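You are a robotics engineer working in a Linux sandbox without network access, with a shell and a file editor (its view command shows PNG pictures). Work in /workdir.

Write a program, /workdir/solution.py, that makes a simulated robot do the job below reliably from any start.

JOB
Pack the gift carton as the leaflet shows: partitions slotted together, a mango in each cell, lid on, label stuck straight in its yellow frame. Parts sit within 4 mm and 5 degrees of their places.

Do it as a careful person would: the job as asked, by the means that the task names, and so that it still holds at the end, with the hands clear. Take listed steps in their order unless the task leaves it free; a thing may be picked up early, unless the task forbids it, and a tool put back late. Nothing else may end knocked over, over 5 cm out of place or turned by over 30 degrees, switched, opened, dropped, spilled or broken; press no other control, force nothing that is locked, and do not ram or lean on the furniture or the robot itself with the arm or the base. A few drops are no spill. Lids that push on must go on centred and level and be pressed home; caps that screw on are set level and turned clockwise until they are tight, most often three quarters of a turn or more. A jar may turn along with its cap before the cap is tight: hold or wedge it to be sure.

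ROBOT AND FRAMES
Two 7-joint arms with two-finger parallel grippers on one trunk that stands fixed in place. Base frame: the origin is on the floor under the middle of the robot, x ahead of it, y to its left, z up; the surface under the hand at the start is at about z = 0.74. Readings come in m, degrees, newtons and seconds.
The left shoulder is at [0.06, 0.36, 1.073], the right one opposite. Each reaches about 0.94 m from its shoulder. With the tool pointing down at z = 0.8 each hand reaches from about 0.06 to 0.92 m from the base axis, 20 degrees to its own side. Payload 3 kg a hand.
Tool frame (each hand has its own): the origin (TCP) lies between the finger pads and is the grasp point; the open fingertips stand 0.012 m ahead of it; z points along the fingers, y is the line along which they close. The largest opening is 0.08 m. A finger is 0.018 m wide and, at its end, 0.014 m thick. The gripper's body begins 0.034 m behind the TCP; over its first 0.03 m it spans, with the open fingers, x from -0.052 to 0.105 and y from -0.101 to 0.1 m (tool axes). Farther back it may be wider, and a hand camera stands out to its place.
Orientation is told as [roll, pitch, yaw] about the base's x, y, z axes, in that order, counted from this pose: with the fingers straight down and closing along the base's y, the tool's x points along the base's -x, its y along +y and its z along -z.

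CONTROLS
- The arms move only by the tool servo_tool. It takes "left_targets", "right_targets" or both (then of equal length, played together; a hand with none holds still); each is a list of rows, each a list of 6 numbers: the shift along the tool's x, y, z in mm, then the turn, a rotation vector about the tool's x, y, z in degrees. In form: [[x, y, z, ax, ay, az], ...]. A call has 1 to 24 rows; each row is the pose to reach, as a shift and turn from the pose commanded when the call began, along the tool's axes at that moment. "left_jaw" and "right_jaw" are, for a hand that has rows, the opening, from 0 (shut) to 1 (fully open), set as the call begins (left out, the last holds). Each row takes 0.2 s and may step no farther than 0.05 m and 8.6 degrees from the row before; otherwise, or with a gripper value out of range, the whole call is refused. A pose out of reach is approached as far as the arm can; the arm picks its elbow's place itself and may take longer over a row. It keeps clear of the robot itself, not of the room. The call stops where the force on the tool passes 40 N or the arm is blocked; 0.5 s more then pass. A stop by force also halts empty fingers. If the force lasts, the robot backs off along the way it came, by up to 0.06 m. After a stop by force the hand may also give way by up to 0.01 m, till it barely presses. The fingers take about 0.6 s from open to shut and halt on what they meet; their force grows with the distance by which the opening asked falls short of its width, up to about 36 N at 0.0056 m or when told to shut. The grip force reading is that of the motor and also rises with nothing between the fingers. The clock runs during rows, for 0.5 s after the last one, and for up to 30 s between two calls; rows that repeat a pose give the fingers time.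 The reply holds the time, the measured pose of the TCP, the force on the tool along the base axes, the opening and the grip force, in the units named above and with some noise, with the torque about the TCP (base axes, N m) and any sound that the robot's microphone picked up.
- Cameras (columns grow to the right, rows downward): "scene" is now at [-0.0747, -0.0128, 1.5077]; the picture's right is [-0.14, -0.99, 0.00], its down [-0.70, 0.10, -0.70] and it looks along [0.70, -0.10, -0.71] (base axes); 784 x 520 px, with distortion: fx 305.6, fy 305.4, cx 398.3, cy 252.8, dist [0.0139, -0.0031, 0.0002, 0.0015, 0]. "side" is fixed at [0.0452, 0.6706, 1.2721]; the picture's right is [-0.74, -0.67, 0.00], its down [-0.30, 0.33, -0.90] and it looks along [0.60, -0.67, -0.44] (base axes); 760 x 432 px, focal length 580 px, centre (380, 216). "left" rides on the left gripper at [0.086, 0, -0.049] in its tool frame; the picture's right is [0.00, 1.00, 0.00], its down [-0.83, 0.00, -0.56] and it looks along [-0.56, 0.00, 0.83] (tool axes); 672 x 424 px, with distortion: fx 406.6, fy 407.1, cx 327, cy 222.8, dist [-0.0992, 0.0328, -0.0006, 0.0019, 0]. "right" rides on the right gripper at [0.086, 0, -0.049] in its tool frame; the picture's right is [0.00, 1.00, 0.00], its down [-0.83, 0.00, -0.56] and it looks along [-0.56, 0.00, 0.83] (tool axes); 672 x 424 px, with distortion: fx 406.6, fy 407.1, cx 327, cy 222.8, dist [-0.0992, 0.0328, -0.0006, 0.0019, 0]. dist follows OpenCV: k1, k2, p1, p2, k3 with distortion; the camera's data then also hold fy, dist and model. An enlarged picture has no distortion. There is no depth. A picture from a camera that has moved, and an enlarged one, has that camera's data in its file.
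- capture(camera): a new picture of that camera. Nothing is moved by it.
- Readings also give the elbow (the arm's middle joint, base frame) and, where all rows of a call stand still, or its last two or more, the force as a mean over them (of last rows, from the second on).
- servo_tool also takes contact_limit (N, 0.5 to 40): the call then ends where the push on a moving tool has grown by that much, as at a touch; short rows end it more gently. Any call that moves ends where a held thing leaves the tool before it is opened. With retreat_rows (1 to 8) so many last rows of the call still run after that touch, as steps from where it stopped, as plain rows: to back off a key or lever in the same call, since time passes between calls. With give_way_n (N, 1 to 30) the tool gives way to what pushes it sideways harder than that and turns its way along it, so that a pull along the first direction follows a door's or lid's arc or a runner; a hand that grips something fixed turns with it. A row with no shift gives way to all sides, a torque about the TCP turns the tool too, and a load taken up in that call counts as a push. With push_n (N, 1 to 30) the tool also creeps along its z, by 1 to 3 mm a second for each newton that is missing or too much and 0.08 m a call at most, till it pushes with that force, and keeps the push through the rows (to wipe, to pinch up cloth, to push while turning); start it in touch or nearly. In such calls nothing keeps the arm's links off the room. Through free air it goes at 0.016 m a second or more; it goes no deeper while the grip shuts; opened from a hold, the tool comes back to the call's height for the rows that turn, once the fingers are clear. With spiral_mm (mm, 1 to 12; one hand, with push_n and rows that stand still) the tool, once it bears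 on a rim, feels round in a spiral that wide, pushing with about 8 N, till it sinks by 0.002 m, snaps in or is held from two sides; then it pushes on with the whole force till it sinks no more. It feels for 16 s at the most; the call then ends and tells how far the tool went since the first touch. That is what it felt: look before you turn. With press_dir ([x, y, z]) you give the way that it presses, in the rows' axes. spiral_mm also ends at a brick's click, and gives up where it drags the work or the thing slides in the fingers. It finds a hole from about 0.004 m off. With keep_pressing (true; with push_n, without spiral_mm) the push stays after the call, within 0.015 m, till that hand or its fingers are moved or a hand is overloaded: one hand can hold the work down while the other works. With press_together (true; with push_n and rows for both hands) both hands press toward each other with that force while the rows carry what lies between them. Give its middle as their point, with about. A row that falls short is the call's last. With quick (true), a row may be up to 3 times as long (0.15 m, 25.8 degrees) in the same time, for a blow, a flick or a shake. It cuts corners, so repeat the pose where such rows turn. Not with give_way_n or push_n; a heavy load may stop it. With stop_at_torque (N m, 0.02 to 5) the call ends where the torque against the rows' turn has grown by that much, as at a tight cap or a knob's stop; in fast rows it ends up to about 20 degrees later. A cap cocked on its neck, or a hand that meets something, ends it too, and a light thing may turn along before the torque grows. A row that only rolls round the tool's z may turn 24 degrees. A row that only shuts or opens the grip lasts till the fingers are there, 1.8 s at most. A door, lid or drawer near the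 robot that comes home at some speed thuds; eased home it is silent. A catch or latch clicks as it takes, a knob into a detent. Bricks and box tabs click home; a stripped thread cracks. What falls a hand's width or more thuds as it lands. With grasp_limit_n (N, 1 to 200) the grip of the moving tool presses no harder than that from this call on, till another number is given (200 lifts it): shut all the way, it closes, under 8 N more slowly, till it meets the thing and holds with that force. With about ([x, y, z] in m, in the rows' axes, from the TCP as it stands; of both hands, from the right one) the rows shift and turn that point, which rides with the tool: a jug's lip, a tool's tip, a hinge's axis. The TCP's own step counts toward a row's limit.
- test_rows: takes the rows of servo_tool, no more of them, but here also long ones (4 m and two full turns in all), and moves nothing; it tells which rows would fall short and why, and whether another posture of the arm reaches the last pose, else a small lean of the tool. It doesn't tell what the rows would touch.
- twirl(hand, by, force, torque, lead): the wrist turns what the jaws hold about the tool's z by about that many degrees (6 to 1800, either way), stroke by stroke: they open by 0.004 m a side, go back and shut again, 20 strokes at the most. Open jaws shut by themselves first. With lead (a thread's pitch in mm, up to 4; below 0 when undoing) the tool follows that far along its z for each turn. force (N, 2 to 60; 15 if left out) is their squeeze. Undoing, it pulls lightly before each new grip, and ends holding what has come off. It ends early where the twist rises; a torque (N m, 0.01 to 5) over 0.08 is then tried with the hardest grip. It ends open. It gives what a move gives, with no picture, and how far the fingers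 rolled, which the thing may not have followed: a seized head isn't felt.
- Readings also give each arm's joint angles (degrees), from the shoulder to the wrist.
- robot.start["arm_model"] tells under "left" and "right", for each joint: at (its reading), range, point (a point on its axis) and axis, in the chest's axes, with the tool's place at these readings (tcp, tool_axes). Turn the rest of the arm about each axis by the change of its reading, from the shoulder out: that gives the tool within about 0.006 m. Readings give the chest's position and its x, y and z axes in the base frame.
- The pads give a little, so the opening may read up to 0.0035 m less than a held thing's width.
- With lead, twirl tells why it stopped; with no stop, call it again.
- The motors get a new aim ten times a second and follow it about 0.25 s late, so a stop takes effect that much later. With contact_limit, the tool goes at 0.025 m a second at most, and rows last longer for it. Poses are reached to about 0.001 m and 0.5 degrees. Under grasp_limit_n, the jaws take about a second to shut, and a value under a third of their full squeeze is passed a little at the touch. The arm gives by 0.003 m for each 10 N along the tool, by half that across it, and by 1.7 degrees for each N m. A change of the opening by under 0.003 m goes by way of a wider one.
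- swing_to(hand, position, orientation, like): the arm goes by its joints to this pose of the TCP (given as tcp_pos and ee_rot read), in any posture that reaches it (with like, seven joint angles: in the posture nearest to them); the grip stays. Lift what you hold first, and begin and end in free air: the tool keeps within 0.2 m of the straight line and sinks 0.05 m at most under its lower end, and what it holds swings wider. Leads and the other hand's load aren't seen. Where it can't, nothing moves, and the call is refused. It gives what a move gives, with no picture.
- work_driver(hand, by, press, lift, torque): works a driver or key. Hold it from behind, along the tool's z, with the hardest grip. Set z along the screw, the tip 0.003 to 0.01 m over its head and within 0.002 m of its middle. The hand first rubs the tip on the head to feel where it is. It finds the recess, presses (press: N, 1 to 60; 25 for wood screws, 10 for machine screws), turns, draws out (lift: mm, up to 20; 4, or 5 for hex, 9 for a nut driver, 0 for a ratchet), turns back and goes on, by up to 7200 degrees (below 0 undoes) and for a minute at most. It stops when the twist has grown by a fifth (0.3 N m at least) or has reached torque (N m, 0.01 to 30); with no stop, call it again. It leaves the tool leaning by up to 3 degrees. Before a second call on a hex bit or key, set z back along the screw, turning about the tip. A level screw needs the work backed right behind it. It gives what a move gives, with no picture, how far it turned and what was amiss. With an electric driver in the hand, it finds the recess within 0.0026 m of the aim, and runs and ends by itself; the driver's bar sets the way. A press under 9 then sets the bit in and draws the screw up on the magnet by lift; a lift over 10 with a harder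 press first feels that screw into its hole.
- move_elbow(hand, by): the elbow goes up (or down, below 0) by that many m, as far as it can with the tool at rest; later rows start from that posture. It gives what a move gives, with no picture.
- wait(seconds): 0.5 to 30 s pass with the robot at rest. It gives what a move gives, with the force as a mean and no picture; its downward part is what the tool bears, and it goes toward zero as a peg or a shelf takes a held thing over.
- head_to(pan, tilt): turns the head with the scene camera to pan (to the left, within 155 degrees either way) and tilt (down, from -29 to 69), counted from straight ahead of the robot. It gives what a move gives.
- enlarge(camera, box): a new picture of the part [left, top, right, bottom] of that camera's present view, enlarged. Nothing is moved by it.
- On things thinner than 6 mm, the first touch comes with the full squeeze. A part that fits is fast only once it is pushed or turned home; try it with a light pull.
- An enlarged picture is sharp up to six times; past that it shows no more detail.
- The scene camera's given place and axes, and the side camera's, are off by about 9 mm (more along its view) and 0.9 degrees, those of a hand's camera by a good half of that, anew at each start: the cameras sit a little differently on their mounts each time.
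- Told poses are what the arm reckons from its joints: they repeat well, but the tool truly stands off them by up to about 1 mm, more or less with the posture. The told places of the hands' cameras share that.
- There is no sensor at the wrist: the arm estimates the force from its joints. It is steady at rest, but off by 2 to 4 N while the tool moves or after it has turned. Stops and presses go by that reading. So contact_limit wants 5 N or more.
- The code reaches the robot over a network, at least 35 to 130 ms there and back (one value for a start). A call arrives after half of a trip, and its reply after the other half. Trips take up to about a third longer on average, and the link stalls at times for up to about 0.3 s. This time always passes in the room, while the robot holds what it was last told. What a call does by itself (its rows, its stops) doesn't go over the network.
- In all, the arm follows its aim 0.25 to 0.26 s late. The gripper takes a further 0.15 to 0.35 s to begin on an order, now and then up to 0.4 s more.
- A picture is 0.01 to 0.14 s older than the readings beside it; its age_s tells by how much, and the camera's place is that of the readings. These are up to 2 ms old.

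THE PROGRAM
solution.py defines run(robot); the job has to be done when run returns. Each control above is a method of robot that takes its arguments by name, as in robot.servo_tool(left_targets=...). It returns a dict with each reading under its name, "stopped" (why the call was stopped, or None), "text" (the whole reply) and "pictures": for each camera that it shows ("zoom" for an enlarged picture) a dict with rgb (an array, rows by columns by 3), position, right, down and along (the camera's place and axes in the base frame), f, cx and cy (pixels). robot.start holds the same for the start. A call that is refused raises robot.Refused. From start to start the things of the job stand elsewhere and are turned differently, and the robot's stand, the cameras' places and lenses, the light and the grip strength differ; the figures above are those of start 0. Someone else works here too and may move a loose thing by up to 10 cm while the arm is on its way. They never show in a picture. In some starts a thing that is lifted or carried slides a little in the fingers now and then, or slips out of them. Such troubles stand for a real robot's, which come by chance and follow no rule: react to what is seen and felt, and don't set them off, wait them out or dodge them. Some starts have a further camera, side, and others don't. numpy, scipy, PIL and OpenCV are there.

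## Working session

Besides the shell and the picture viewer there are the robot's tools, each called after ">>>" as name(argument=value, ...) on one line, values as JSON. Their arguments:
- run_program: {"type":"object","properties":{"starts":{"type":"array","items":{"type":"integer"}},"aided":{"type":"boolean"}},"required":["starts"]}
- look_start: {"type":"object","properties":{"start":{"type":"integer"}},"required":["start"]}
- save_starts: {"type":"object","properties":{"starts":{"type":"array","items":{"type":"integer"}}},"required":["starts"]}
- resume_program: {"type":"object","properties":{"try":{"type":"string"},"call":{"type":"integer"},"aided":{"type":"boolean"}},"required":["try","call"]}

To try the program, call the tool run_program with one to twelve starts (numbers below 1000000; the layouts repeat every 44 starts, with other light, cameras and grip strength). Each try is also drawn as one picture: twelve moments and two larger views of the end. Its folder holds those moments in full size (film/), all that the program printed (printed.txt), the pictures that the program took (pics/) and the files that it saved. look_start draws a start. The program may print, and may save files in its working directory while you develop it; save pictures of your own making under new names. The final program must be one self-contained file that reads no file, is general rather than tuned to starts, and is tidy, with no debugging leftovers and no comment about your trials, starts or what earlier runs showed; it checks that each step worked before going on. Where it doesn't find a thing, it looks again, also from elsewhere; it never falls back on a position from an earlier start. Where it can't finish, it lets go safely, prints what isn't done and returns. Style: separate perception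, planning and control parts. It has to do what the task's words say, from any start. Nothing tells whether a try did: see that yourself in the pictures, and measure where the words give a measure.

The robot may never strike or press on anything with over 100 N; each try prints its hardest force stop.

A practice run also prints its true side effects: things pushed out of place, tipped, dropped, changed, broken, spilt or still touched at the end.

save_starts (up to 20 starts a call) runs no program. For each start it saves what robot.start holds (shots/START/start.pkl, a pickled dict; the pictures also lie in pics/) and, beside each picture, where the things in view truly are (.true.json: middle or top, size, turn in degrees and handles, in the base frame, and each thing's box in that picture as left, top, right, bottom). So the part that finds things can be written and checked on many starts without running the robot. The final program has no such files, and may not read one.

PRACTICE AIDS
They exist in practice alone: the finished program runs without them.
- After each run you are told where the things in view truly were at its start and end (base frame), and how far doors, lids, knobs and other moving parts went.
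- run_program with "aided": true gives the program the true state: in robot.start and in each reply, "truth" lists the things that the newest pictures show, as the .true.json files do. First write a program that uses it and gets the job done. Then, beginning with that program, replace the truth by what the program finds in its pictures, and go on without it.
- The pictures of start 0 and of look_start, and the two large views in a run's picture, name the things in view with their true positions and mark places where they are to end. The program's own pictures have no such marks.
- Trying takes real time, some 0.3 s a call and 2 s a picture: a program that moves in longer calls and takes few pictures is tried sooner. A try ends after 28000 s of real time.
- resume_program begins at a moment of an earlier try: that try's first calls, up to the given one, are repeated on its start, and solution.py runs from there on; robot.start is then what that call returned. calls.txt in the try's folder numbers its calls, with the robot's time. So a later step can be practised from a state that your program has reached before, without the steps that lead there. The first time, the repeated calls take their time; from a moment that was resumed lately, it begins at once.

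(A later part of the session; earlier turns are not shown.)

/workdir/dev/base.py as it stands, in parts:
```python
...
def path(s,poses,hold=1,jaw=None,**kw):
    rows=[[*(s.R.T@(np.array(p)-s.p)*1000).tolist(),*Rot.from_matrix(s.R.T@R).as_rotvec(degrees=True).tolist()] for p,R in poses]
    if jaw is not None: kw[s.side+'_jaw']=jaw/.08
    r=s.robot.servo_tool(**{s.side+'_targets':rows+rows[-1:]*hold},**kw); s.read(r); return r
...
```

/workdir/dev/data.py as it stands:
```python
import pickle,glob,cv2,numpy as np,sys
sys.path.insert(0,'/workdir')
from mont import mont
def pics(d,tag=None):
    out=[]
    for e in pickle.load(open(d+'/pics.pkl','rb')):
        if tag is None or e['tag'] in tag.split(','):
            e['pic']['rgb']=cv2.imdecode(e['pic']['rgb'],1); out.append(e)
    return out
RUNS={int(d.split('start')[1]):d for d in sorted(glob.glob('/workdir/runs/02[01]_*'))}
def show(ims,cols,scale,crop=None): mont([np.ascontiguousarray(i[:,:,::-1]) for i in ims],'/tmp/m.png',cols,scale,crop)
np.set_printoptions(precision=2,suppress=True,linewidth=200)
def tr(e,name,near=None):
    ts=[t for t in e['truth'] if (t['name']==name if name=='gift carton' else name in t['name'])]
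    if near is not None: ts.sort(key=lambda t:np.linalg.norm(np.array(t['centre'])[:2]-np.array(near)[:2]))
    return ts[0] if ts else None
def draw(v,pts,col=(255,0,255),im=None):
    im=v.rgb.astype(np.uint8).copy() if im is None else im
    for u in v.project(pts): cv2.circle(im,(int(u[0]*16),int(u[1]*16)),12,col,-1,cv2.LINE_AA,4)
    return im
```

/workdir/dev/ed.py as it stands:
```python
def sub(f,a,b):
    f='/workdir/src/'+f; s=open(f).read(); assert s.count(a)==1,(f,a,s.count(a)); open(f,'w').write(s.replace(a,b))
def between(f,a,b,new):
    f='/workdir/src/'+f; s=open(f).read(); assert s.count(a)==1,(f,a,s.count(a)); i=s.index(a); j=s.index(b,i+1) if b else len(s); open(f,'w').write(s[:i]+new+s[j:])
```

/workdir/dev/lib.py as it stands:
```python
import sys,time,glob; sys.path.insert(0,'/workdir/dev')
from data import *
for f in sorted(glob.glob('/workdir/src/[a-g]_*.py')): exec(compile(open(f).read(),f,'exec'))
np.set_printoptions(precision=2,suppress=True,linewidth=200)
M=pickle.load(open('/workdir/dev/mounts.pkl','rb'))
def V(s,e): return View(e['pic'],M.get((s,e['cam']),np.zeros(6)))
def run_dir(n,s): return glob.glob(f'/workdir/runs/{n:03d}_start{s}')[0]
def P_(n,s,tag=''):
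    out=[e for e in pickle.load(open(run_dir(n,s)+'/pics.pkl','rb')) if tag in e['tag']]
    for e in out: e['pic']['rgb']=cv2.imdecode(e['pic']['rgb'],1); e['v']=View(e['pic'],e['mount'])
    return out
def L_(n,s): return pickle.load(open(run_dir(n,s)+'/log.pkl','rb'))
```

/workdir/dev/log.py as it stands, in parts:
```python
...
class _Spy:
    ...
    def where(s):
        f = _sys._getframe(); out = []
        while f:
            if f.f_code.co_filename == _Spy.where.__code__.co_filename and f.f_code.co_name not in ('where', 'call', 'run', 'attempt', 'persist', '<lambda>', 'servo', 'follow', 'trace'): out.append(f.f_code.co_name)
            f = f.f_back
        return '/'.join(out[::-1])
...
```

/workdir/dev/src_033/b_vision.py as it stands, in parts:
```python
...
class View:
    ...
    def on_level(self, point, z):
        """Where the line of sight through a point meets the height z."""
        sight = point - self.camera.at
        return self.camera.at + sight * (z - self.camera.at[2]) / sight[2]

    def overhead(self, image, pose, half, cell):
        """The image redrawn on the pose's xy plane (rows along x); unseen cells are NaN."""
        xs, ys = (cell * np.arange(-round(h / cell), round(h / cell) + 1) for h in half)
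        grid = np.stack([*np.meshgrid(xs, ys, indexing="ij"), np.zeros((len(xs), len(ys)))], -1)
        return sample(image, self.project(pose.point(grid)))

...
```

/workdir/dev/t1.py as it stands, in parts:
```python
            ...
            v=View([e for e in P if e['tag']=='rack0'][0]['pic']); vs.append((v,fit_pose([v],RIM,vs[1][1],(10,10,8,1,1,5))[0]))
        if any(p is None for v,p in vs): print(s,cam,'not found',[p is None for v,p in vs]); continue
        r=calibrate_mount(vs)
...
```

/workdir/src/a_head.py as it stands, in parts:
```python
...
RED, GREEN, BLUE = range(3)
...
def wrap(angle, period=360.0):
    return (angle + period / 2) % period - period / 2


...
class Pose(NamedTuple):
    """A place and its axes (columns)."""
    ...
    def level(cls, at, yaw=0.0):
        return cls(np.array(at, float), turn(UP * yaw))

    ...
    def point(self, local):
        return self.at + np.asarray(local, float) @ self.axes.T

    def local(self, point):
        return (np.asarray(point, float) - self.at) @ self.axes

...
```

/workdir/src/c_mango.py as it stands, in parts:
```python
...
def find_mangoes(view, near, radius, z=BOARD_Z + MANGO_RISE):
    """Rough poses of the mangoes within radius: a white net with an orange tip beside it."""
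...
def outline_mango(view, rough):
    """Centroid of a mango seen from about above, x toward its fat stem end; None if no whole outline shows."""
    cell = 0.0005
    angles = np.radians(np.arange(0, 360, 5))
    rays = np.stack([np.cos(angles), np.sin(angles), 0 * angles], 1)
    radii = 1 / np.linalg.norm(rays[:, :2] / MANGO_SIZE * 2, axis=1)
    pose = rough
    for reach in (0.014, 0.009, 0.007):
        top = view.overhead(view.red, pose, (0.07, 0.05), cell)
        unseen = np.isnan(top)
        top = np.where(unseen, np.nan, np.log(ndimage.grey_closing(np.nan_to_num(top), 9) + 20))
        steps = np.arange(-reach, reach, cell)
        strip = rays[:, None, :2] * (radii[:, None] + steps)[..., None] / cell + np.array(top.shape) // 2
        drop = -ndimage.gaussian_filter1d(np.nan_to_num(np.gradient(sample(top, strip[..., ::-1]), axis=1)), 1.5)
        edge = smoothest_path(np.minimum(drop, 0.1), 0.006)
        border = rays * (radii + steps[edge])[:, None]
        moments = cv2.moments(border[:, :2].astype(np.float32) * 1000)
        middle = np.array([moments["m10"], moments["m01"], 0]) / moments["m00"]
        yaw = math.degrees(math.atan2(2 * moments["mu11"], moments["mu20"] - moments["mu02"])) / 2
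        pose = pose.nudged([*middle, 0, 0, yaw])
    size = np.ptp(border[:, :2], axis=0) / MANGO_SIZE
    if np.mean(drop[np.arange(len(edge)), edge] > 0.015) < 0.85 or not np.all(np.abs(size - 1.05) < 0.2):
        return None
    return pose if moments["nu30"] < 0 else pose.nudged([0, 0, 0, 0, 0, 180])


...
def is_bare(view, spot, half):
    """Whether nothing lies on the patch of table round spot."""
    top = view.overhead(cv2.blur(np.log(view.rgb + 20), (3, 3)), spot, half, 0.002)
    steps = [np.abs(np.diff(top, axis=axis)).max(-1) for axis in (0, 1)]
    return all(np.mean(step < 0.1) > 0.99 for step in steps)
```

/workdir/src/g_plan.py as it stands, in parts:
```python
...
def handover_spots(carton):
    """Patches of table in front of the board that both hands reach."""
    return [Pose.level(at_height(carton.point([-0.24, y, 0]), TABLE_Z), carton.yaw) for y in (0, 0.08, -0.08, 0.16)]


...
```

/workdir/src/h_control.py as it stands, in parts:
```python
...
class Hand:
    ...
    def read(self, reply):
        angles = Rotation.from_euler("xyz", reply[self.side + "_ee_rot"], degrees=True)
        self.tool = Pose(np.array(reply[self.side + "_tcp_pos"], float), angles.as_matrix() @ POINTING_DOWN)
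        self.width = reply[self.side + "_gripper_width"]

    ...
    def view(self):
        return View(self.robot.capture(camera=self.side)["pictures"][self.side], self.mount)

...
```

>>> run_program(starts=[51,53,56,60,63,67,70,76], aided=true)

```text
start 51: the program ran to its end; ended at 515 s after 327 calls; force stops 0; side effects: none; picture: runs/040_start51/film.png
truly, at the start (base frame, m): two-slot partition middle [0.695, 0.155, 0.774], turned 0.0 degrees; one-slot partition middle [0.695, 0.19, 0.774], turned 0.0 degrees; one-slot partition middle [0.695, 0.225, 0.774], turned 0.0 degrees; gift mango middle [0.585, 0.295, 0.773], turned 2.0 degrees; gift mango middle [0.586, 0.394, 0.773], turned 175.0 degrees; gift mango middle [0.7, 0.302, 0.772], turned -4.0 degrees; gift mango middle [0.703, 0.385, 0.773], turned 1.0 degrees; gift mango middle [0.821, 0.304, 0.773], turned -178.0 degrees; gift mango middle [0.82, 0.385, 0.773], turned -4.0 degrees; carton lid middle [0.565, -0.349, 0.773], turned 180.0 degrees; class label middle [0.847, -0.31, 0.808], turned -90.0 degrees; gift carton middle [0.695, -0.01, 0.779], turned -90.0 degrees; gift carton board middle [0.695, -0.01, 0.774], turned -90.0 degrees; folded orange t-shirt middle [0.694, 0.607, 0.769], turned -89.0 degrees; folded orange t-shirt middle [0.688, 0.613, 0.75], turned -91.0 degrees
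truly, at the end (base frame, m): two-slot partition middle [0.694, -0.009, 0.778], turned 0.0 degrees; one-slot partition middle [0.735, -0.009, 0.778], turned -90.0 degrees; one-slot partition middle [0.653, -0.009, 0.778], turned -90.0 degrees; gift mango middle [0.776, -0.066, 0.777], turned -90.0 degrees; gift mango middle [0.781, 0.063, 0.777], turned -135.0 degrees; gift mango middle [0.694, -0.068, 0.776], turned -91.0 degrees; gift mango middle [0.612, -0.067, 0.777], turned -92.0 degrees; gift mango middle [0.615, 0.038, 0.777], turned -108.0 degrees; gift mango middle [0.694, 0.049, 0.777], turned -93.0 degrees; carton lid middle [0.693, -0.008, 0.81], turned -90.0 degrees; class label middle [0.847, -0.31, 0.808], turned -90.0 degrees; gift carton middle [0.694, -0.009, 0.779], turned -90.0 degrees; gift carton board middle [0.695, -0.01, 0.774], turned -90.0 degrees; folded orange t-shirt middle [0.694, 0.607, 0.769], turned -89.0 degrees; gift carton leaflet middle [0.995, -0.018, 0.873], turned -91.0 degrees; folded orange t-shirt middle [0.688, 0.613, 0.75], turned -91.0 degrees
mango drop T1.4 at call 97
mangoes: dropped by test
mango drop T3.0 at call 152
mangoes: dropped by test
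mango drop T2.8 at call 208
mangoes: dropped by test
lid drop T3.6 at call 267
lid: dropped by test
lid True

start 53: the program ran to its end; ended at 489 s after 311 calls; force stops 0; side effects: none; picture: runs/040_start53/film.png
truly, at the start (base frame, m): two-slot partition middle [0.645, 0.105, 0.774], turned 0.0 degrees; one-slot partition middle [0.645, 0.14, 0.774], turned 0.0 degrees; one-slot partition middle [0.645, 0.175, 0.774], turned 0.0 degrees; gift mango middle [0.535, 0.245, 0.773], turned 2.0 degrees; gift mango middle [0.536, 0.344, 0.773], turned 175.0 degrees; gift mango middle [0.65, 0.252, 0.772], turned -4.0 degrees; gift mango middle [0.653, 0.335, 0.773], turned 1.0 degrees; gift mango middle [0.771, 0.255, 0.773], turned -178.0 degrees; gift mango middle [0.77, 0.336, 0.773], turned -4.0 degrees; carton lid middle [0.536, -0.399, 0.774], turned -112.0 degrees; class label middle [0.797, -0.36, 0.808], turned -90.0 degrees; gift carton middle [0.645, -0.06, 0.779], turned -90.0 degrees; gift carton board middle [0.645, -0.06, 0.774], turned -90.0 degrees; gift carton leaflet middle [0.947, -0.074, 0.873], turned -90.0 degrees; folded orange t-shirt middle [0.643, 0.558, 0.769], turned -89.0 degrees; folded orange t-shirt middle [0.637, 0.563, 0.75], turned -91.0 degrees
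truly, at the end (base frame, m): two-slot partition middle [0.643, -0.06, 0.778], turned 0.0 degrees; one-slot partition middle [0.685, -0.06, 0.778], turned -90.0 degrees; one-slot partition middle [0.601, -0.06, 0.778], turned -90.0 degrees; gift mango middle [0.725, -0.122, 0.777], turned -90.0 degrees; gift mango middle [0.726, -0.002, 0.777], turned -92.0 degrees; gift mango middle [0.643, -0.119, 0.777], turned -93.0 degrees; gift mango middle [0.559, -0.004, 0.776], turned -87.0 degrees; gift mango middle [0.56, -0.118, 0.777], turned -94.0 degrees; gift mango middle [0.642, -0.004, 0.777], turned -93.0 degrees; carton lid middle [0.601, -0.221, 0.811], turned -101.0 degrees; class label middle [0.797, -0.36, 0.808], turned -90.0 degrees; folded orange t-shirt middle [0.643, 0.564, 0.769], turned -89.0 degrees; folded orange t-shirt middle [0.637, 0.563, 0.75], turned -91.0 degrees
mango drop T0.9 at call 97
mangoes: dropped by test
mango drop T1.5 at call 159
mangoes: dropped by test
mango drop T3.8 at call 214
mangoes: dropped by test
lid drop T2.5 at call 263
lid: dropped by test
lid: the lid does not show on the carton
lid: the lid does not show on the carton
lid: the lid does not show on the carton
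lid: the lid does not show on the carton
lid: the lid does not show on the carton
lid False

start 56: the program ran to its end; ended at 514 s after 334 calls; force stops 0; side effects: none; picture: runs/040_start56/film.png
truly, at the start (base frame, m): two-slot partition middle [0.695, 0.155, 0.774], turned 0.0 degrees; one-slot partition middle [0.695, 0.19, 0.774], turned 0.0 degrees; one-slot partition middle [0.695, 0.225, 0.774], turned 0.0 degrees; gift mango middle [0.585, 0.295, 0.773], turned 2.0 degrees; gift mango middle [0.586, 0.394, 0.773], turned 175.0 degrees; gift mango middle [0.7, 0.302, 0.772], turned -4.0 degrees; gift mango middle [0.703, 0.385, 0.773], turned 1.0 degrees; gift mango middle [0.821, 0.304, 0.773], turned -178.0 degrees; gift mango middle [0.82, 0.385, 0.773], turned -4.0 degrees; carton lid middle [0.582, -0.379, 0.773], turned 57.0 degrees; class label middle [0.847, -0.31, 0.808], turned -90.0 degrees; gift carton middle [0.695, -0.01, 0.779], turned -90.0 degrees; gift carton board middle [0.695, -0.01, 0.774], turned -90.0 degrees; folded orange t-shirt middle [0.694, 0.607, 0.769], turned -89.0 degrees; folded orange t-shirt middle [0.688, 0.613, 0.75], turned -91.0 degrees; gift carton leaflet middle [0.99, 0.003, 0.873], turned -90.0 degrees
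truly, at the end (base frame, m): two-slot partition middle [0.695, -0.009, 0.778], turned 0.0 degrees; one-slot partition middle [0.736, -0.008, 0.778], turned -90.0 degrees; one-slot partition middle [0.654, -0.009, 0.778], turned -90.0 degrees; gift mango middle [0.612, 0.049, 0.777], turned -92.0 degrees; gift mango middle [0.779, 0.051, 0.777], turned -93.0 degrees; gift mango middle [0.776, -0.066, 0.776], turned -90.0 degrees; gift mango middle [0.696, -0.07, 0.777], turned -92.0 degrees; gift mango middle [0.613, -0.067, 0.777], turned -94.0 degrees; gift mango middle [0.695, 0.048, 0.777], turned -92.0 degrees; carton lid middle [0.693, -0.008, 0.81], turned -90.0 degrees; class label middle [0.847, -0.31, 0.808], turned -90.0 degrees; gift carton middle [0.695, -0.008, 0.779], turned -90.0 degrees; gift carton board middle [0.695, -0.01, 0.774], turned -90.0 degrees; folded orange t-shirt middle [0.694, 0.607, 0.769], turned -89.0 degrees; gift carton leaflet middle [0.99, 0.003, 0.873], turned -90.0 degrees; folded orange t-shirt middle [0.688, 0.613, 0.75], turned -91.0 degrees
mango drop T2.2 at call 97
mangoes: dropped by test
mango drop T1.2 at call 159
mangoes: dropped by test
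mango drop T4.4 at call 216
mangoes: dropped by test
lid drop T5.7 at call 276
lid: dropped by test
lid: it slipped out of the fingers
lid True

start 60: the program ran to its end; ended at 553 s after 353 calls; force stops 0; side effects: none; picture: runs/040_start60/film.png
truly, at the start (base frame, m): two-slot partition middle [0.695, 0.155, 0.774], turned 0.0 degrees; one-slot partition middle [0.695, 0.19, 0.774], turned 0.0 degrees; one-slot partition middle [0.695, 0.225, 0.774], turned 0.0 degrees; gift mango middle [0.585, 0.295, 0.773], turned 2.0 degrees; gift mango middle [0.586, 0.394, 0.773], turned 175.0 degrees; gift mango middle [0.487, 0.152, 0.767], turned 173.0 degrees; gift mango middle [0.703, 0.385, 0.773], turned 1.0 degrees; gift mango middle [0.821, 0.305, 0.773], turned -178.0 degrees; gift mango middle [0.82, 0.386, 0.773], turned -4.0 degrees; carton lid middle [0.648, -0.332, 0.774], turned 111.0 degrees; class label middle [0.847, -0.31, 0.808], turned -90.0 degrees; gift carton middle [0.695, -0.01, 0.779], turned -90.0 degrees; gift carton board middle [0.695, -0.01, 0.774], turned -90.0 degrees; folded orange t-shirt middle [0.693, 0.608, 0.769], turned -89.0 degrees; folded orange t-shirt middle [0.687, 0.613, 0.75], turned -91.0 degrees
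truly, at the end (base frame, m): two-slot partition middle [0.694, -0.009, 0.778], turned 0.0 degrees; one-slot partition middle [0.736, -0.01, 0.778], turned -90.0 degrees; one-slot partition middle [0.652, -0.009, 0.778], turned -90.0 degrees; gift mango middle [0.778, -0.069, 0.777], turned -90.0 degrees; gift mango middle [0.611, -0.067, 0.777], turned -92.0 degrees; gift mango middle [0.61, 0.057, 0.776], turned -90.0 degrees; gift mango middle [0.777, 0.048, 0.777], turned -92.0 degrees; gift mango middle [0.693, 0.048, 0.777], turned -92.0 degrees; gift mango middle [0.694, -0.068, 0.777], turned -93.0 degrees; carton lid middle [0.701, -0.009, 0.823], turned -89.0 degrees; class label middle [0.847, -0.31, 0.808], turned -90.0 degrees; folded orange t-shirt middle [0.693, 0.608, 0.769], turned -89.0 degrees; folded orange t-shirt middle [0.687, 0.613, 0.75], turned -91.0 degrees
mango drop T1.8 at call 97
mangoes: dropped by test
mango drop T2.0 at call 158
mangoes: dropped by test
mango drop T5.0 at call 214
mangoes: dropped by test
lid drop T6.4 at call 283
lid: dropped by test
lid: the lid does not show on the carton
lid: the lid does not show on the carton
lid: the lid does not show on the carton
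lid: the lid does not show on the carton
lid: the lid does not show on the carton
lid False

start 63: the program ran to its end; ended at 484 s after 304 calls; force stops 0; side effects: none; picture: runs/040_start63/film.png
truly, at the start (base frame, m): two-slot partition middle [0.645, 0.155, 0.774], turned 0.0 degrees; one-slot partition middle [0.645, 0.19, 0.774], turned 0.0 degrees; one-slot partition middle [0.645, 0.225, 0.774], turned 0.0 degrees; gift mango middle [0.535, 0.295, 0.773], turned 2.0 degrees; gift mango middle [0.536, 0.394, 0.773], turned 175.0 degrees; gift mango middle [0.65, 0.302, 0.772], turned -4.0 degrees; gift mango middle [0.653, 0.385, 0.773], turned 1.0 degrees; gift mango middle [0.771, 0.304, 0.773], turned -178.0 degrees; gift mango middle [0.77, 0.385, 0.773], turned -4.0 degrees; carton lid middle [0.555, -0.313, 0.774], turned -158.0 degrees; class label middle [0.797, -0.31, 0.808], turned -90.0 degrees; folded orange t-shirt middle [0.644, 0.607, 0.769], turned -89.0 degrees; folded orange t-shirt middle [0.638, 0.613, 0.75], turned -91.0 degrees; gift carton middle [0.645, -0.01, 0.779], turned -90.0 degrees; gift carton board middle [0.645, -0.01, 0.774], turned -90.0 degrees; gift carton leaflet middle [0.935, -0.01, 0.873], turned -90.0 degrees
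truly, at the end (base frame, m): two-slot partition middle [0.644, -0.01, 0.778], turned 0.0 degrees; one-slot partition middle [0.686, -0.01, 0.778], turned -90.0 degrees; one-slot partition middle [0.602, -0.01, 0.778], turned -90.0 degrees; gift mango middle [0.727, -0.067, 0.777], turned -88.0 degrees; gift mango middle [0.727, 0.049, 0.777], turned -94.0 degrees; gift mango middle [0.645, -0.067, 0.776], turned -90.0 degrees; gift mango middle [0.561, 0.045, 0.777], turned -92.0 degrees; gift mango middle [0.56, -0.068, 0.777], turned -88.0 degrees; gift mango middle [0.644, 0.047, 0.777], turned -93.0 degrees; carton lid middle [0.645, -0.008, 0.81], turned -90.0 degrees; class label middle [0.797, -0.31, 0.808], turned -90.0 degrees; gift carton middle [0.644, -0.009, 0.779], turned -90.0 degrees; gift carton board middle [0.645, -0.01, 0.774], turned -90.0 degrees; folded orange t-shirt middle [0.644, 0.607, 0.769], turned -89.0 degrees; folded orange t-shirt middle [0.638, 0.613, 0.75], turned -91.0 degrees; gift carton leaflet middle [0.935, -0.01, 0.873], turned -90.0 degrees
mango drop T1.0 at call 97
mangoes: dropped by test
mango drop T5.7 at call 154
mangoes: dropped by test
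mango drop T2.2 at call 213
mangoes: dropped by test
lid drop T5.1 at call 272
lid: dropped by test
lid True

start 67: the program ran to its end; ended at 656 s after 377 calls; force stops 0; side effects: none; picture: runs/040_start67/film.png
truly, at the start (base frame, m): two-slot partition middle [0.695, 0.055, 0.774], turned 0.0 degrees; one-slot partition middle [0.695, 0.09, 0.774], turned 0.0 degrees; one-slot partition middle [0.695, 0.125, 0.774], turned 0.0 degrees; gift mango middle [0.585, 0.195, 0.773], turned 2.0 degrees; gift mango middle [0.586, 0.294, 0.773], turned 175.0 degrees; gift mango middle [0.483, -0.029, 0.765], turned -69.0 degrees; gift mango middle [0.703, 0.285, 0.773], turned 1.0 degrees; gift mango middle [0.821, 0.204, 0.773], turned -178.0 degrees; gift mango middle [0.82, 0.285, 0.773], turned -4.0 degrees; carton lid middle [0.611, -0.441, 0.774], turned 130.0 degrees; class label middle [0.847, -0.41, 0.808], turned -90.0 degrees; gift carton middle [0.695, -0.11, 0.779], turned -90.0 degrees; gift carton board middle [0.695, -0.11, 0.774], turned -90.0 degrees; folded orange t-shirt middle [0.694, 0.507, 0.769], turned -89.0 degrees; folded orange t-shirt middle [0.688, 0.513, 0.75], turned -91.0 degrees
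truly, at the end (base frame, m): two-slot partition middle [0.694, -0.11, 0.778], turned 0.0 degrees; one-slot partition middle [0.735, -0.11, 0.778], turned 90.0 degrees; one-slot partition middle [0.653, -0.111, 0.778], turned -90.0 degrees; gift mango middle [0.788, -0.174, 0.777], turned -85.0 degrees; gift mango middle [0.777, -0.055, 0.777], turned -90.0 degrees; gift mango middle [0.483, -0.029, 0.765], turned -69.0 degrees; gift mango middle [0.693, -0.169, 0.777], turned -91.0 degrees; gift mango middle [0.821, 0.204, 0.773], turned -178.0 degrees; gift mango middle [0.435, -0.378, 0.765], turned 73.0 degrees; carton lid middle [0.611, -0.441, 0.774], turned 130.0 degrees; class label middle [0.847, -0.41, 0.808], turned -90.0 degrees; folded orange t-shirt middle [0.694, 0.507, 0.769], turned -89.0 degrees; folded orange t-shirt middle [0.688, 0.513, 0.75], turned -91.0 degrees
mango drop T3.4 at call 109
mangoes: dropped by test
mango drop T1.1 at call 176
mangoes: dropped by test
mangoes: the mango is not where it was
mangoes: the mango is not where it was
mango drop T4.6 at call 224
mangoes: dropped by test
mangoes: the mango is not where it was
mangoes: the mango is not where it was
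mangoes: the mango is not where it was
mangoes: the mango is not where it was
mangoes: the mango is not where it was
mangoes: the mango is not where it was
mangoes: the mango is not where it was

start 70: the program ran to its end; ended at 345 s after 201 calls; force stops 0; side effects: none; picture: runs/040_start70/film.png
truly, at the start (base frame, m): two-slot partition middle [0.695, 0.105, 0.774], turned 0.0 degrees; one-slot partition middle [0.695, 0.14, 0.774], turned 0.0 degrees; one-slot partition middle [0.695, 0.175, 0.774], turned 0.0 degrees; gift mango middle [0.585, 0.245, 0.773], turned 2.0 degrees; gift mango middle [0.586, 0.344, 0.773], turned 175.0 degrees; gift mango middle [0.7, 0.252, 0.772], turned -4.0 degrees; gift mango middle [0.703, 0.335, 0.773], turned 1.0 degrees; gift mango middle [0.821, 0.254, 0.773], turned -178.0 degrees; gift mango middle [0.82, 0.335, 0.773], turned -4.0 degrees; carton lid middle [0.568, -0.407, 0.774], turned -128.0 degrees; class label middle [0.847, -0.36, 0.808], turned -90.0 degrees; gift carton middle [0.695, -0.06, 0.779], turned -90.0 degrees; gift carton board middle [0.695, -0.06, 0.774], turned -90.0 degrees; gift carton leaflet middle [0.992, -0.047, 0.873], turned -92.0 degrees
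truly, at the end (base frame, m): two-slot partition middle [0.696, -0.059, 0.778], turned 0.0 degrees; one-slot partition middle [0.737, -0.058, 0.778], turned -90.0 degrees; one-slot partition middle [0.654, -0.06, 0.778], turned -90.0 degrees; gift mango middle [0.457, -0.054, 0.765], turned -92.0 degrees; gift mango middle [0.586, 0.344, 0.773], turned 175.0 degrees; gift mango middle [0.7, 0.252, 0.772], turned -4.0 degrees; gift mango middle [0.703, 0.335, 0.773], turned 1.0 degrees; gift mango middle [0.821, 0.254, 0.773], turned -178.0 degrees; gift mango middle [0.82, 0.335, 0.773], turned -4.0 degrees; carton lid middle [0.568, -0.407, 0.774], turned -128.0 degrees; class label middle [0.847, -0.36, 0.808], turned -90.0 degrees; folded orange t-shirt middle [0.694, 0.557, 0.769], turned -89.0 degrees; folded orange t-shirt middle [0.688, 0.563, 0.75], turned -91.0 degrees
mango drop T5.1 at call 97
mangoes: dropped by test
mangoes: no room for it
mangoes: no room for it
mangoes: no room for it
mangoes: no room for it
mangoes: no room for it
mangoes: no room for it
mangoes: no room for it
mangoes: no room for it
mangoes: no room for it
mangoes: no room for it
mangoes: no room for it

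start 76: the program ran to its end; ended at 592 s after 365 calls; force stops 0; side effects: none; picture: runs/040_start76/film.png
truly, at the start (base frame, m): two-slot partition middle [0.645, 0.105, 0.774], turned 0.0 degrees; one-slot partition middle [0.645, 0.14, 0.774], turned 0.0 degrees; one-slot partition middle [0.645, 0.175, 0.774], turned 0.0 degrees; gift mango middle [0.535, 0.245, 0.773], turned 2.0 degrees; gift mango middle [0.536, 0.344, 0.773], turned 175.0 degrees; gift mango middle [0.65, 0.252, 0.772], turned -4.0 degrees; gift mango middle [0.653, 0.335, 0.773], turned 1.0 degrees; gift mango middle [0.771, 0.255, 0.773], turned -178.0 degrees; gift mango middle [0.77, 0.336, 0.773], turned -4.0 degrees; carton lid middle [0.601, -0.436, 0.774], turned 109.0 degrees; class label middle [0.797, -0.36, 0.808], turned -90.0 degrees; gift carton middle [0.645, -0.06, 0.779], turned -90.0 degrees; gift carton board middle [0.645, -0.06, 0.774], turned -90.0 degrees; gift carton leaflet middle [0.935, -0.06, 0.873], turned -90.0 degrees; folded orange t-shirt middle [0.643, 0.558, 0.769], turned -89.0 degrees; folded orange t-shirt middle [0.637, 0.563, 0.75], turned -91.0 degrees
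truly, at the end (base frame, m): two-slot partition middle [0.645, -0.057, 0.778], turned 0.0 degrees; one-slot partition middle [0.687, -0.057, 0.778], turned -90.0 degrees; one-slot partition middle [0.604, -0.058, 0.778], turned -90.0 degrees; gift mango middle [0.729, -0.114, 0.777], turned -90.0 degrees; gift mango middle [0.728, 0.0, 0.777], turned -94.0 degrees; gift mango middle [0.562, 0.001, 0.777], turned -92.0 degrees; gift mango middle [0.65, -0.131, 0.779], turned 136.0 degrees; gift mango middle [0.563, -0.115, 0.777], turned -94.0 degrees; gift mango middle [0.646, 0.0, 0.777], turned -92.0 degrees; carton lid middle [0.644, -0.057, 0.81], turned -90.0 degrees; class label middle [0.797, -0.36, 0.808], turned -90.0 degrees; gift carton middle [0.645, -0.058, 0.779], turned -90.0 degrees; gift carton board middle [0.645, -0.06, 0.774], turned -90.0 degrees; folded orange t-shirt middle [0.643, 0.558, 0.769], turned -89.0 degrees; folded orange t-shirt middle [0.637, 0.563, 0.75], turned -91.0 degrees; gift carton leaflet middle [0.935, -0.06, 0.873], turned -90.0 degrees
mango drop T1.1 at call 97
mangoes: dropped by test
mango drop T3.5 at call 159
mangoes: dropped by test
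mango drop T2.4 at call 215
mangoes: dropped by test
lid drop T6.8 at call 297
lid: dropped by test
lid True
```

```bash
cd /workdir/dev; cat > /tmp/a.py <<'E'
import sys; sys.path.insert(0,'/workdir/dev')
from lib import *
ims=[]
for s in (53,60):
    P=P_(40,s,'close_lid')
    print([(e['call'],e['tag'][-30:]) for e in P][:12], tr(P[-1],'lid'))
    ims+= [P[-2]['pic']['rgb'],P[-1]['pic']['rgb']]
P=P_(40,67,'take_mango'); print([(e['call'],e['cam'],e['p'].round(2)) for e in P[-6:]])
ims+=[P[-1]['pic']['rgb']]
P=P_(40,70,'bring_nearer'); ims+=[P[-1]['pic']['rgb']]
show(ims,2,1)
E
python /tmp/a.py
```

```text
[(266, 'ain/close_lid/search/look/view'), (268, 'e_lid/look_at_carton/look/view'), (271, '_main/close_lid/take_lid/view'), (276, '_main/close_lid/view'), (283, 'ain/close_lid/search/look/view'), (285, 'lose_lid/lid_is_home/look/view'), (289, 'ain/close_lid/search/look/view'), (291, 'lose_lid/lid_is_home/look/view'), (295, 'ain/close_lid/search/look/view'), (297, 'lose_lid/lid_is_home/look/view'), (301, 'ain/close_lid/search/look/view'), (303, 'lose_lid/lid_is_home/look/view')] {'name': 'carton lid', 'centre': [0.601, -0.221, 0.811], 'size': [0.246, 0.261, 0.053], 'yaw': -101.0, 'tilt': 15, 'foot_top_z': [0.747, 0.875]}
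[(286, 'ain/close_lid/search/look/view'), (288, 'e_lid/look_at_carton/look/view'), (291, '_main/close_lid/take_lid/view'), (296, '_main/close_lid/view'), (305, 'ain/close_lid/search/look/view'), (307, 'ain/close_lid/search/look/view'), (309, 'ain/close_lid/search/look/view'), (311, 'lose_lid/lid_is_home/look/view'), (315, 'ain/close_lid/search/look/view'), (317, 'ain/close_lid/search/look/view'), (319, 'ain/close_lid/search/look/view'), (321, 'lose_lid/lid_is_home/look/view')] {'name': 'carton lid', 'centre': [0.701, -0.009, 0.823], 'size': [0.246, 0.261, 0.053], 'yaw': -89.0, 'tilt': 6, 'foot_top_z': [0.783, 0.863]}
[(343, 'left', array([0.81, 0.27, 0.96])), (346, 'left', array([0.83, 0.2 , 0.94])), (357, 'left', array([0.81, 0.27, 0.96])), (360, 'left', array([0.83, 0.2 , 0.94])), (371, 'left', array([0.81, 0.27, 0.96])), (374, 'left', array([0.83, 0.2 , 0.94]))]
```

View /tmp/m.png

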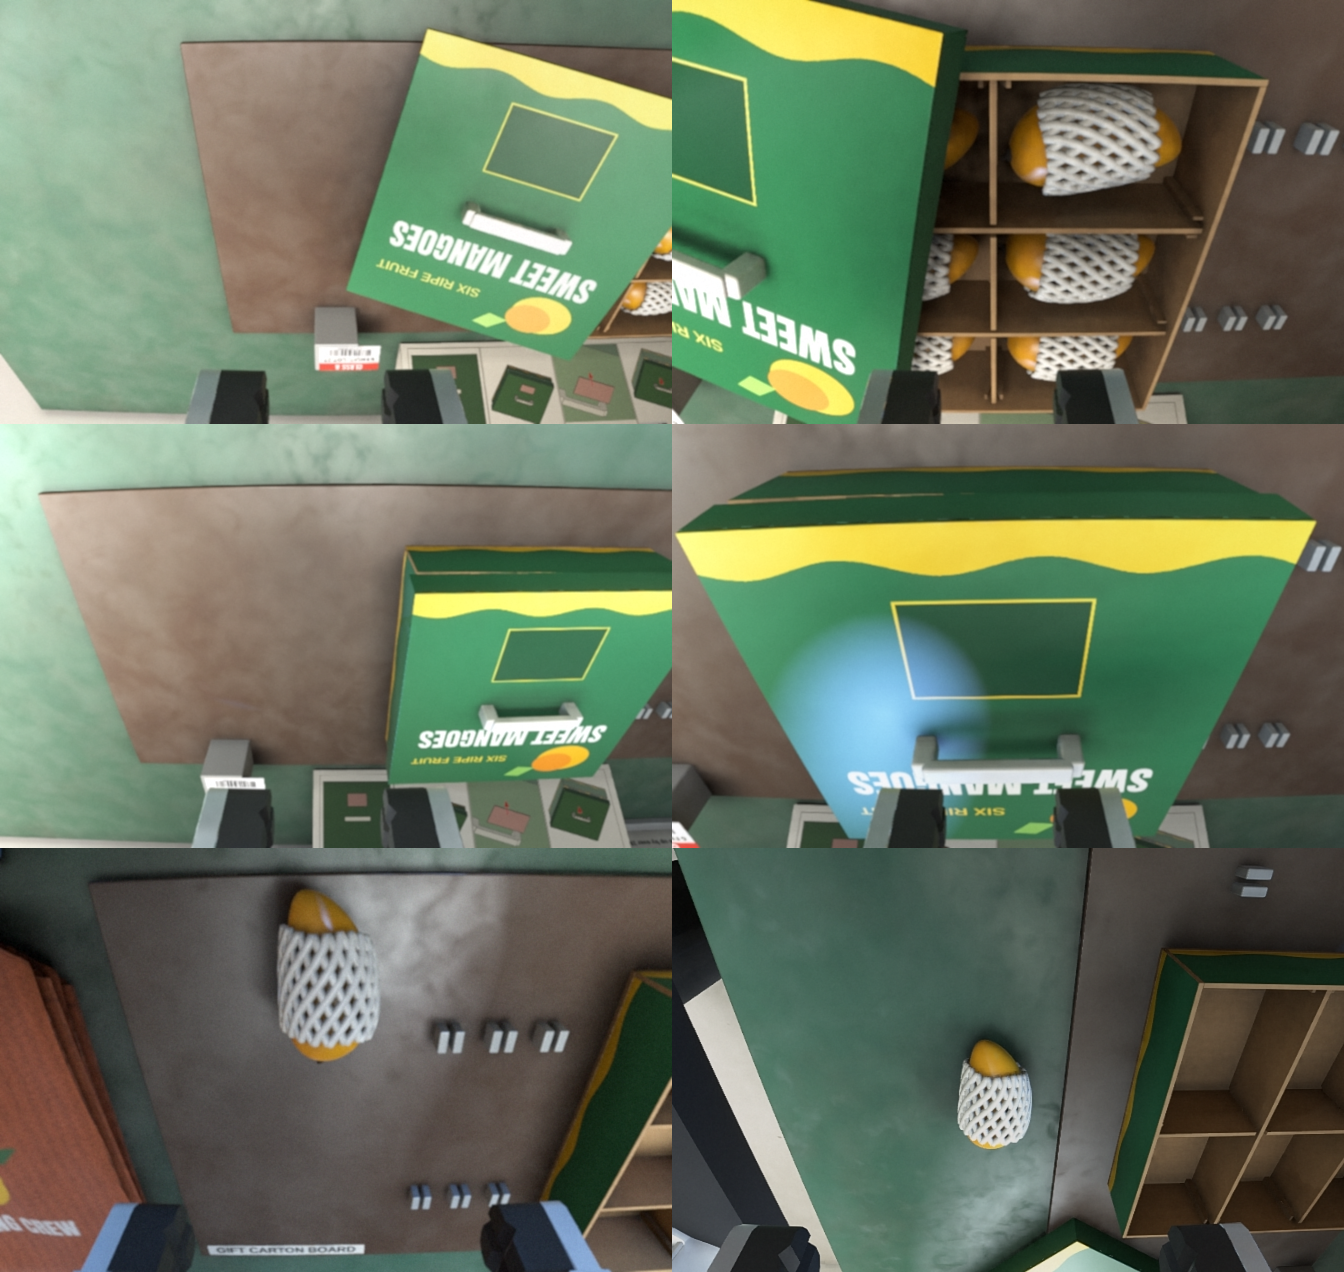

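```bash
cd /workdir/dev; cat > /tmp/a.py <<'E'
import sys; sys.path.insert(0,'/workdir/dev')
from lib import *
src=open('/workdir/src/c_mango.py').read()
src=src.replace("    if np.mean(drop[np.arange","    global DBG; DBG=(np.mean(drop[np.arange(len(edge)), edge] > 0.015),size,pose,border,top)\n    if np.mean(drop[np.arange")
exec(src)
P=P_(40,67,'take_mango'); ims=[]
for e in P[-4:]:
    t=tr(e,'mango',[0.821,0.204]); c=np.array(t['centre'])
    f=find_mangoes(e['v'],c,0.05,c[2]); print(e['call'],[ (m.at*1000).round() for m in f])
    o=outline_mango(e['v'],f[0] if f else Pose.level(c,0)); print(o and (o.at-c)*1000,DBG[:2])
    ims.append(draw(e['v'],DBG[2].point(DBG[3])))
show(ims[:2],2,1)
E
python /tmp/a.py
```

```text
357 [array([823., 202., 773.])]
[-0.72 -0.47  0.  ] (np.float64(1.0), array([0.99, 1.15]))
360 [array([811., 204., 773.])]
None (np.float64(0.7777777777777778), array([1.03, 1.08]))
371 [array([827., 202., 773.])]
[-0.98 -0.37  0.  ] (np.float64(1.0), array([0.99, 1.13]))
374 [array([811., 206., 773.])]
None (np.float64(0.7638888888888888), array([1.02, 1.08]))
```

View /tmp/m.png

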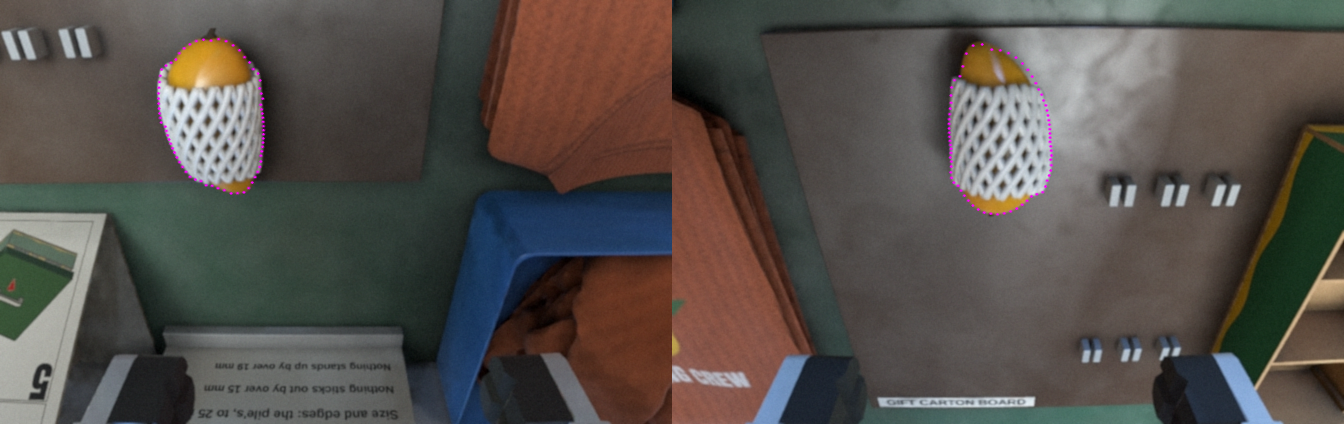

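```bash
cd /workdir/dev; cat > /tmp/e.py <<'E'
import sys; sys.path.insert(0,'/workdir/dev')
from ed import *
sub('c_mango.py','''        top = view.overhead(view.red, pose, (0.07, 0.05), cell)
        unseen = np.isnan(top)
        top = np.where(unseen, np.nan, np.log(ndimage.grey_closing(np.nan_to_num(top), 9) + 20))
''','''        colours = view.overhead(view.rgb, pose, (0.07, 0.05), cell)
        red, _, blue = np.moveaxis(np.nan_to_num(colours) + 20, -1, 0)
        # Orange counts as brighter than it is, so that the tips show against a glare.
        light = ndimage.grey_closing(np.log(red) + 0.5 * np.clip(np.log(red / blue) - 0.4, 0, 1), 9)
        top = np.where(np.isnan(colours[..., RED]), np.nan, light)
''')
E
cp ../src/c_mango.py /tmp/old_mango.py; python /tmp/e.py
cat > t19.py <<'E'
from lib import *
def mk(f):
    src=open(f).read().replace("    if np.mean(drop[np.arange","    global DBG; DBG=(np.mean(drop[np.arange(len(edge)), edge] > 0.015),size,pose,border,top)\n    if np.mean(drop[np.arange")
    g=dict(globals()); exec(src,g); return g
G=[mk('/tmp/old_mango.py'),mk('/workdir/src/c_mango.py')]
rows=[]
for n,ss in ((40,(51,53,56,60,63,67,70,76)),(33,(24,26,27,29,30,45))):
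  for s in ss:
    for e in P_(n,s,'take_mango'):
        t=tr(e,'mango',e['p']); c=np.array(t['centre'])
        f=find_mangoes(e['v'],c,0.05,c[2])
        if not f: print('not found',s,e['call']); continue
        r=[s,e['call']]
        for g in G:
            o=g['outline_mango'](e['v'],f[0]); d=g['DBG']; l=Pose.level(c,t['yaw']).local(e['v'].on_level(d[2].at,c[2]+0.0035))
            r+=[d[0],l[0]*1000,l[1]*1000,wrap(d[2].yaw-t['yaw'],180),(o is not None) and abs(wrap(o.yaw-t['yaw']))<90]
        rows.append(r)
R=np.array(rows,float); print(len(R),R[:,2:].mean(0),R[:,2:].std(0),sep='\n'); print(R[(R[:,2]<0.93)|(R[:,7]<0.93)|(R[:,11]<1)])
E
python t19.py
```

```text
224
[ 0.98  2.44 -0.67  0.51  0.96  0.99  2.49 -0.59  0.68  0.96]
[0.05 1.18 0.79 2.36 0.2  0.03 1.13 0.8  2.69 0.19]
[[ 56.   163.     0.92   4.08  -1.16   3.17   1.     0.96   3.65  -0.81   5.3    1.  ]
 [ 60.   162.     0.92   4.24  -1.06   3.33   1.     0.94   3.73  -0.75   5.3    1.  ]
 [ 63.   158.     0.92   4.04  -1.19   3.07   1.     0.96   3.28  -0.87   4.3    1.  ]
 [ 67.   135.     0.9    3.98  -0.85   3.32   1.     0.97   3.53  -0.56   5.5    1.  ]
 [ 67.   200.     0.78   2.37  -1.01   3.06   0.     0.82   2.95  -1.2    4.65   0.  ]
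 [ 67.   214.     0.78   2.17  -1.1    2.69   0.     0.83   2.76  -1.19   4.22   0.  ]
 [ 67.   290.     0.76   2.44  -1.03   3.04   0.     0.83   2.69  -1.05   4.59   0.  ]
 [ 67.   304.     0.74   2.26  -0.89   2.93   0.     0.81   2.66  -0.95   4.53   0.  ]
 [ 67.   318.     0.81   2.21  -0.96   1.89   0.     0.82   2.82  -1.19   4.02   0.  ]
 [ 67.   332.     0.79   2.13  -0.94   2.26   0.     0.85   2.78  -1.23   4.25   0.  ]
 [ 67.   346.     0.83   2.63  -0.98   3.36   0.     0.89   2.66  -0.98   4.42   1.  ]
 [ 67.   360.     0.78   1.96  -0.87   1.85   0.     0.85   2.35  -1.09   4.12   0.  ]
 [ 67.   374.     0.76   1.8   -0.68   2.26   0.     0.83   2.    -0.73   4.04   0.  ]
 [ 30.   128.     0.9    3.25  -0.76   3.63   1.     0.97   3.1   -0.35   5.52   1.  ]]
```

```bash
cd /workdir/dev; cp /tmp/old_mango.py ../src/c_mango.py; sed -i 's/> 0.015) < 0.85 or/> 0.015) < 0.7 or/' ../src/c_mango.py; cat > t19.py <<'E'
from lib import *
rows=[]
for n,ss in ((40,(51,53,56,60,63,70,76)),(33,(24,26,27,29,30,45))):
  for s in ss:
    P=P_(n,s,'take_mango')
    for a,b in zip(P[::2],P[1::2]):
        r=[a['cam']=='left']
        for e in (a,b):
            t=tr(e,'mango',b['p']); c=np.array(t['centre']); f=find_mangoes(e['v'],c,0.05,c[2]); o=outline_mango(e['v'],f[0]); true=Pose.level(c,t['yaw'])
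            r+=[np.sign(e['R'][:,0]@true.axes[:,0]),wrap(o.yaw-t['yaw'],180)]
        rows.append(r+[t['tilt']])
R=np.array(rows,float)
for key in sorted({tuple(r[[0,1,3,5]]) for r in R}):
    k=(R[:,[0,1,3,5]]==key).all(1); print(np.array(key),k.sum(),R[k][:,[2,4]].mean(0),R[k][:,[2,4]].std(0))
E
python t19.py
```

```text
[ 0. -1.  1. 16.] 7 [ 0.29 -1.19] [0.32 0.39]
[0. 1. 1. 7.] 3 [-0.79  0.24] [0.31 0.57]
[ 0.  1.  1. 16.] 8 [-2.76 -0.08] [0.34 0.65]
[ 1. -1. -1.  7.] 10 [-3.53  0.73] [0.36 0.46]
[ 1. -1. -1. 16.] 37 [-0.69  2.59] [0.54 0.34]
[ 1. -1. -1. 32.] 1 [-4.11  2.51] [0. 0.]
[  1.  -1.  -1. 143.] 1 [-4.4  -0.48] [0. 0.]
[  1.  -1.  -1. 173.] 1 [-6.58 -3.02] [0. 0.]
[ 1.  1. -1.  4.] 1 [-1.58  1.44] [0. 0.]
[ 1.  1. -1. 16.] 24 [-2.61  3.  ] [0.46 0.59]
[  1.   1.  -1. 164.] 1 [-1.28 -2.2 ] [0. 0.]
[ 1.  1.  1. 16.] 2 [-2.62 -0.21] [0.22 0.19]
```

```bash
cd /workdir/dev; cat > /tmp/a.py <<'E'
import sys; sys.path.insert(0,'/workdir/dev')
from lib import *
import os
for d in sorted(glob.glob('/workdir/runs/0[34][03]_*')):
    n,s=int(d.split('/')[-1][:3]),int(d.split('start')[1])
    if n==30: continue
    for e in [e for e in P_(n,s,'bring_nearer/look')][:2]:
        c=Pose(*e['carton']); out=[]
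        for spot in handover_spots(c):
            top = e['v'].overhead(cv2.blur(np.log(e['v'].rgb + 20), (3, 3)), spot, (0.045,0.06), 0.002)
            st=np.maximum(np.abs(np.diff(top, axis=0))[:,1:].max(-1),np.abs(np.diff(top, axis=1))[1:].max(-1))
            out.append(f"{int(is_bare(e['v'],spot,(0.045,0.06)))}:{np.nanpercentile(st,99):.2f}/{np.isnan(st).mean():.2f}")
        print(n,s,e['cam'],*out)
E
python /tmp/a.py
```

```text
33 24 left 1:0.03/0.00 1:0.04/0.00 1:0.02/0.00 0:0.06/0.32
33 26 left 1:0.02/0.00 1:0.03/0.00 1:0.02/0.00 0:0.05/0.26
33 26 left 1:0.02/0.00 1:0.03/0.00 1:0.02/0.00 0:0.05/0.27
33 29 left 1:0.04/0.00 1:0.05/0.00 1:0.04/0.00 0:0.07/0.28
33 30 left 1:0.03/0.00 1:0.04/0.00 1:0.03/0.00 0:0.05/0.35
33 30 left 1:0.03/0.00 1:0.04/0.00 1:0.03/0.00 0:0.05/0.32
33 47 left 1:0.02/0.00 0:0.19/0.00 1:0.03/0.00 0:0.91/0.35
40 51 left 1:0.03/0.00 1:0.04/0.00 1:0.02/0.00 0:0.05/0.32
40 51 left 1:0.03/0.00 1:0.04/0.00 1:0.02/0.00 0:0.05/0.32
40 56 left 1:0.03/0.00 1:0.04/0.00 1:0.02/0.00 0:0.05/0.37
40 56 left 1:0.03/0.00 1:0.04/0.00 1:0.02/0.00 0:0.05/0.37
40 60 left 1:0.03/0.00 0:0.39/0.00 1:0.03/0.00 0:0.68/0.30
40 60 left 1:0.03/0.00 0:0.43/0.00 1:0.03/0.00 0:0.71/0.30
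40 63 left 1:0.04/0.00 1:0.05/0.00 1:0.03/0.00 0:0.07/0.28
40 63 left 1:0.04/0.00 1:0.05/0.00 1:0.04/0.00 0:0.07/0.28
40 67 left 0:0.38/0.00 0:0.58/0.00 1:0.02/0.00 0:0.60/0.38
40 67 left 0:0.37/0.00 0:0.57/0.00 1:0.02/0.00 0:0.57/0.40
40 70 left 1:0.05/0.00 1:0.04/0.00 1:0.04/0.00 0:0.05/0.38
40 70 left 0:0.65/0.00 0:0.46/0.00 0:0.56/0.00 0:0.05/0.38
```

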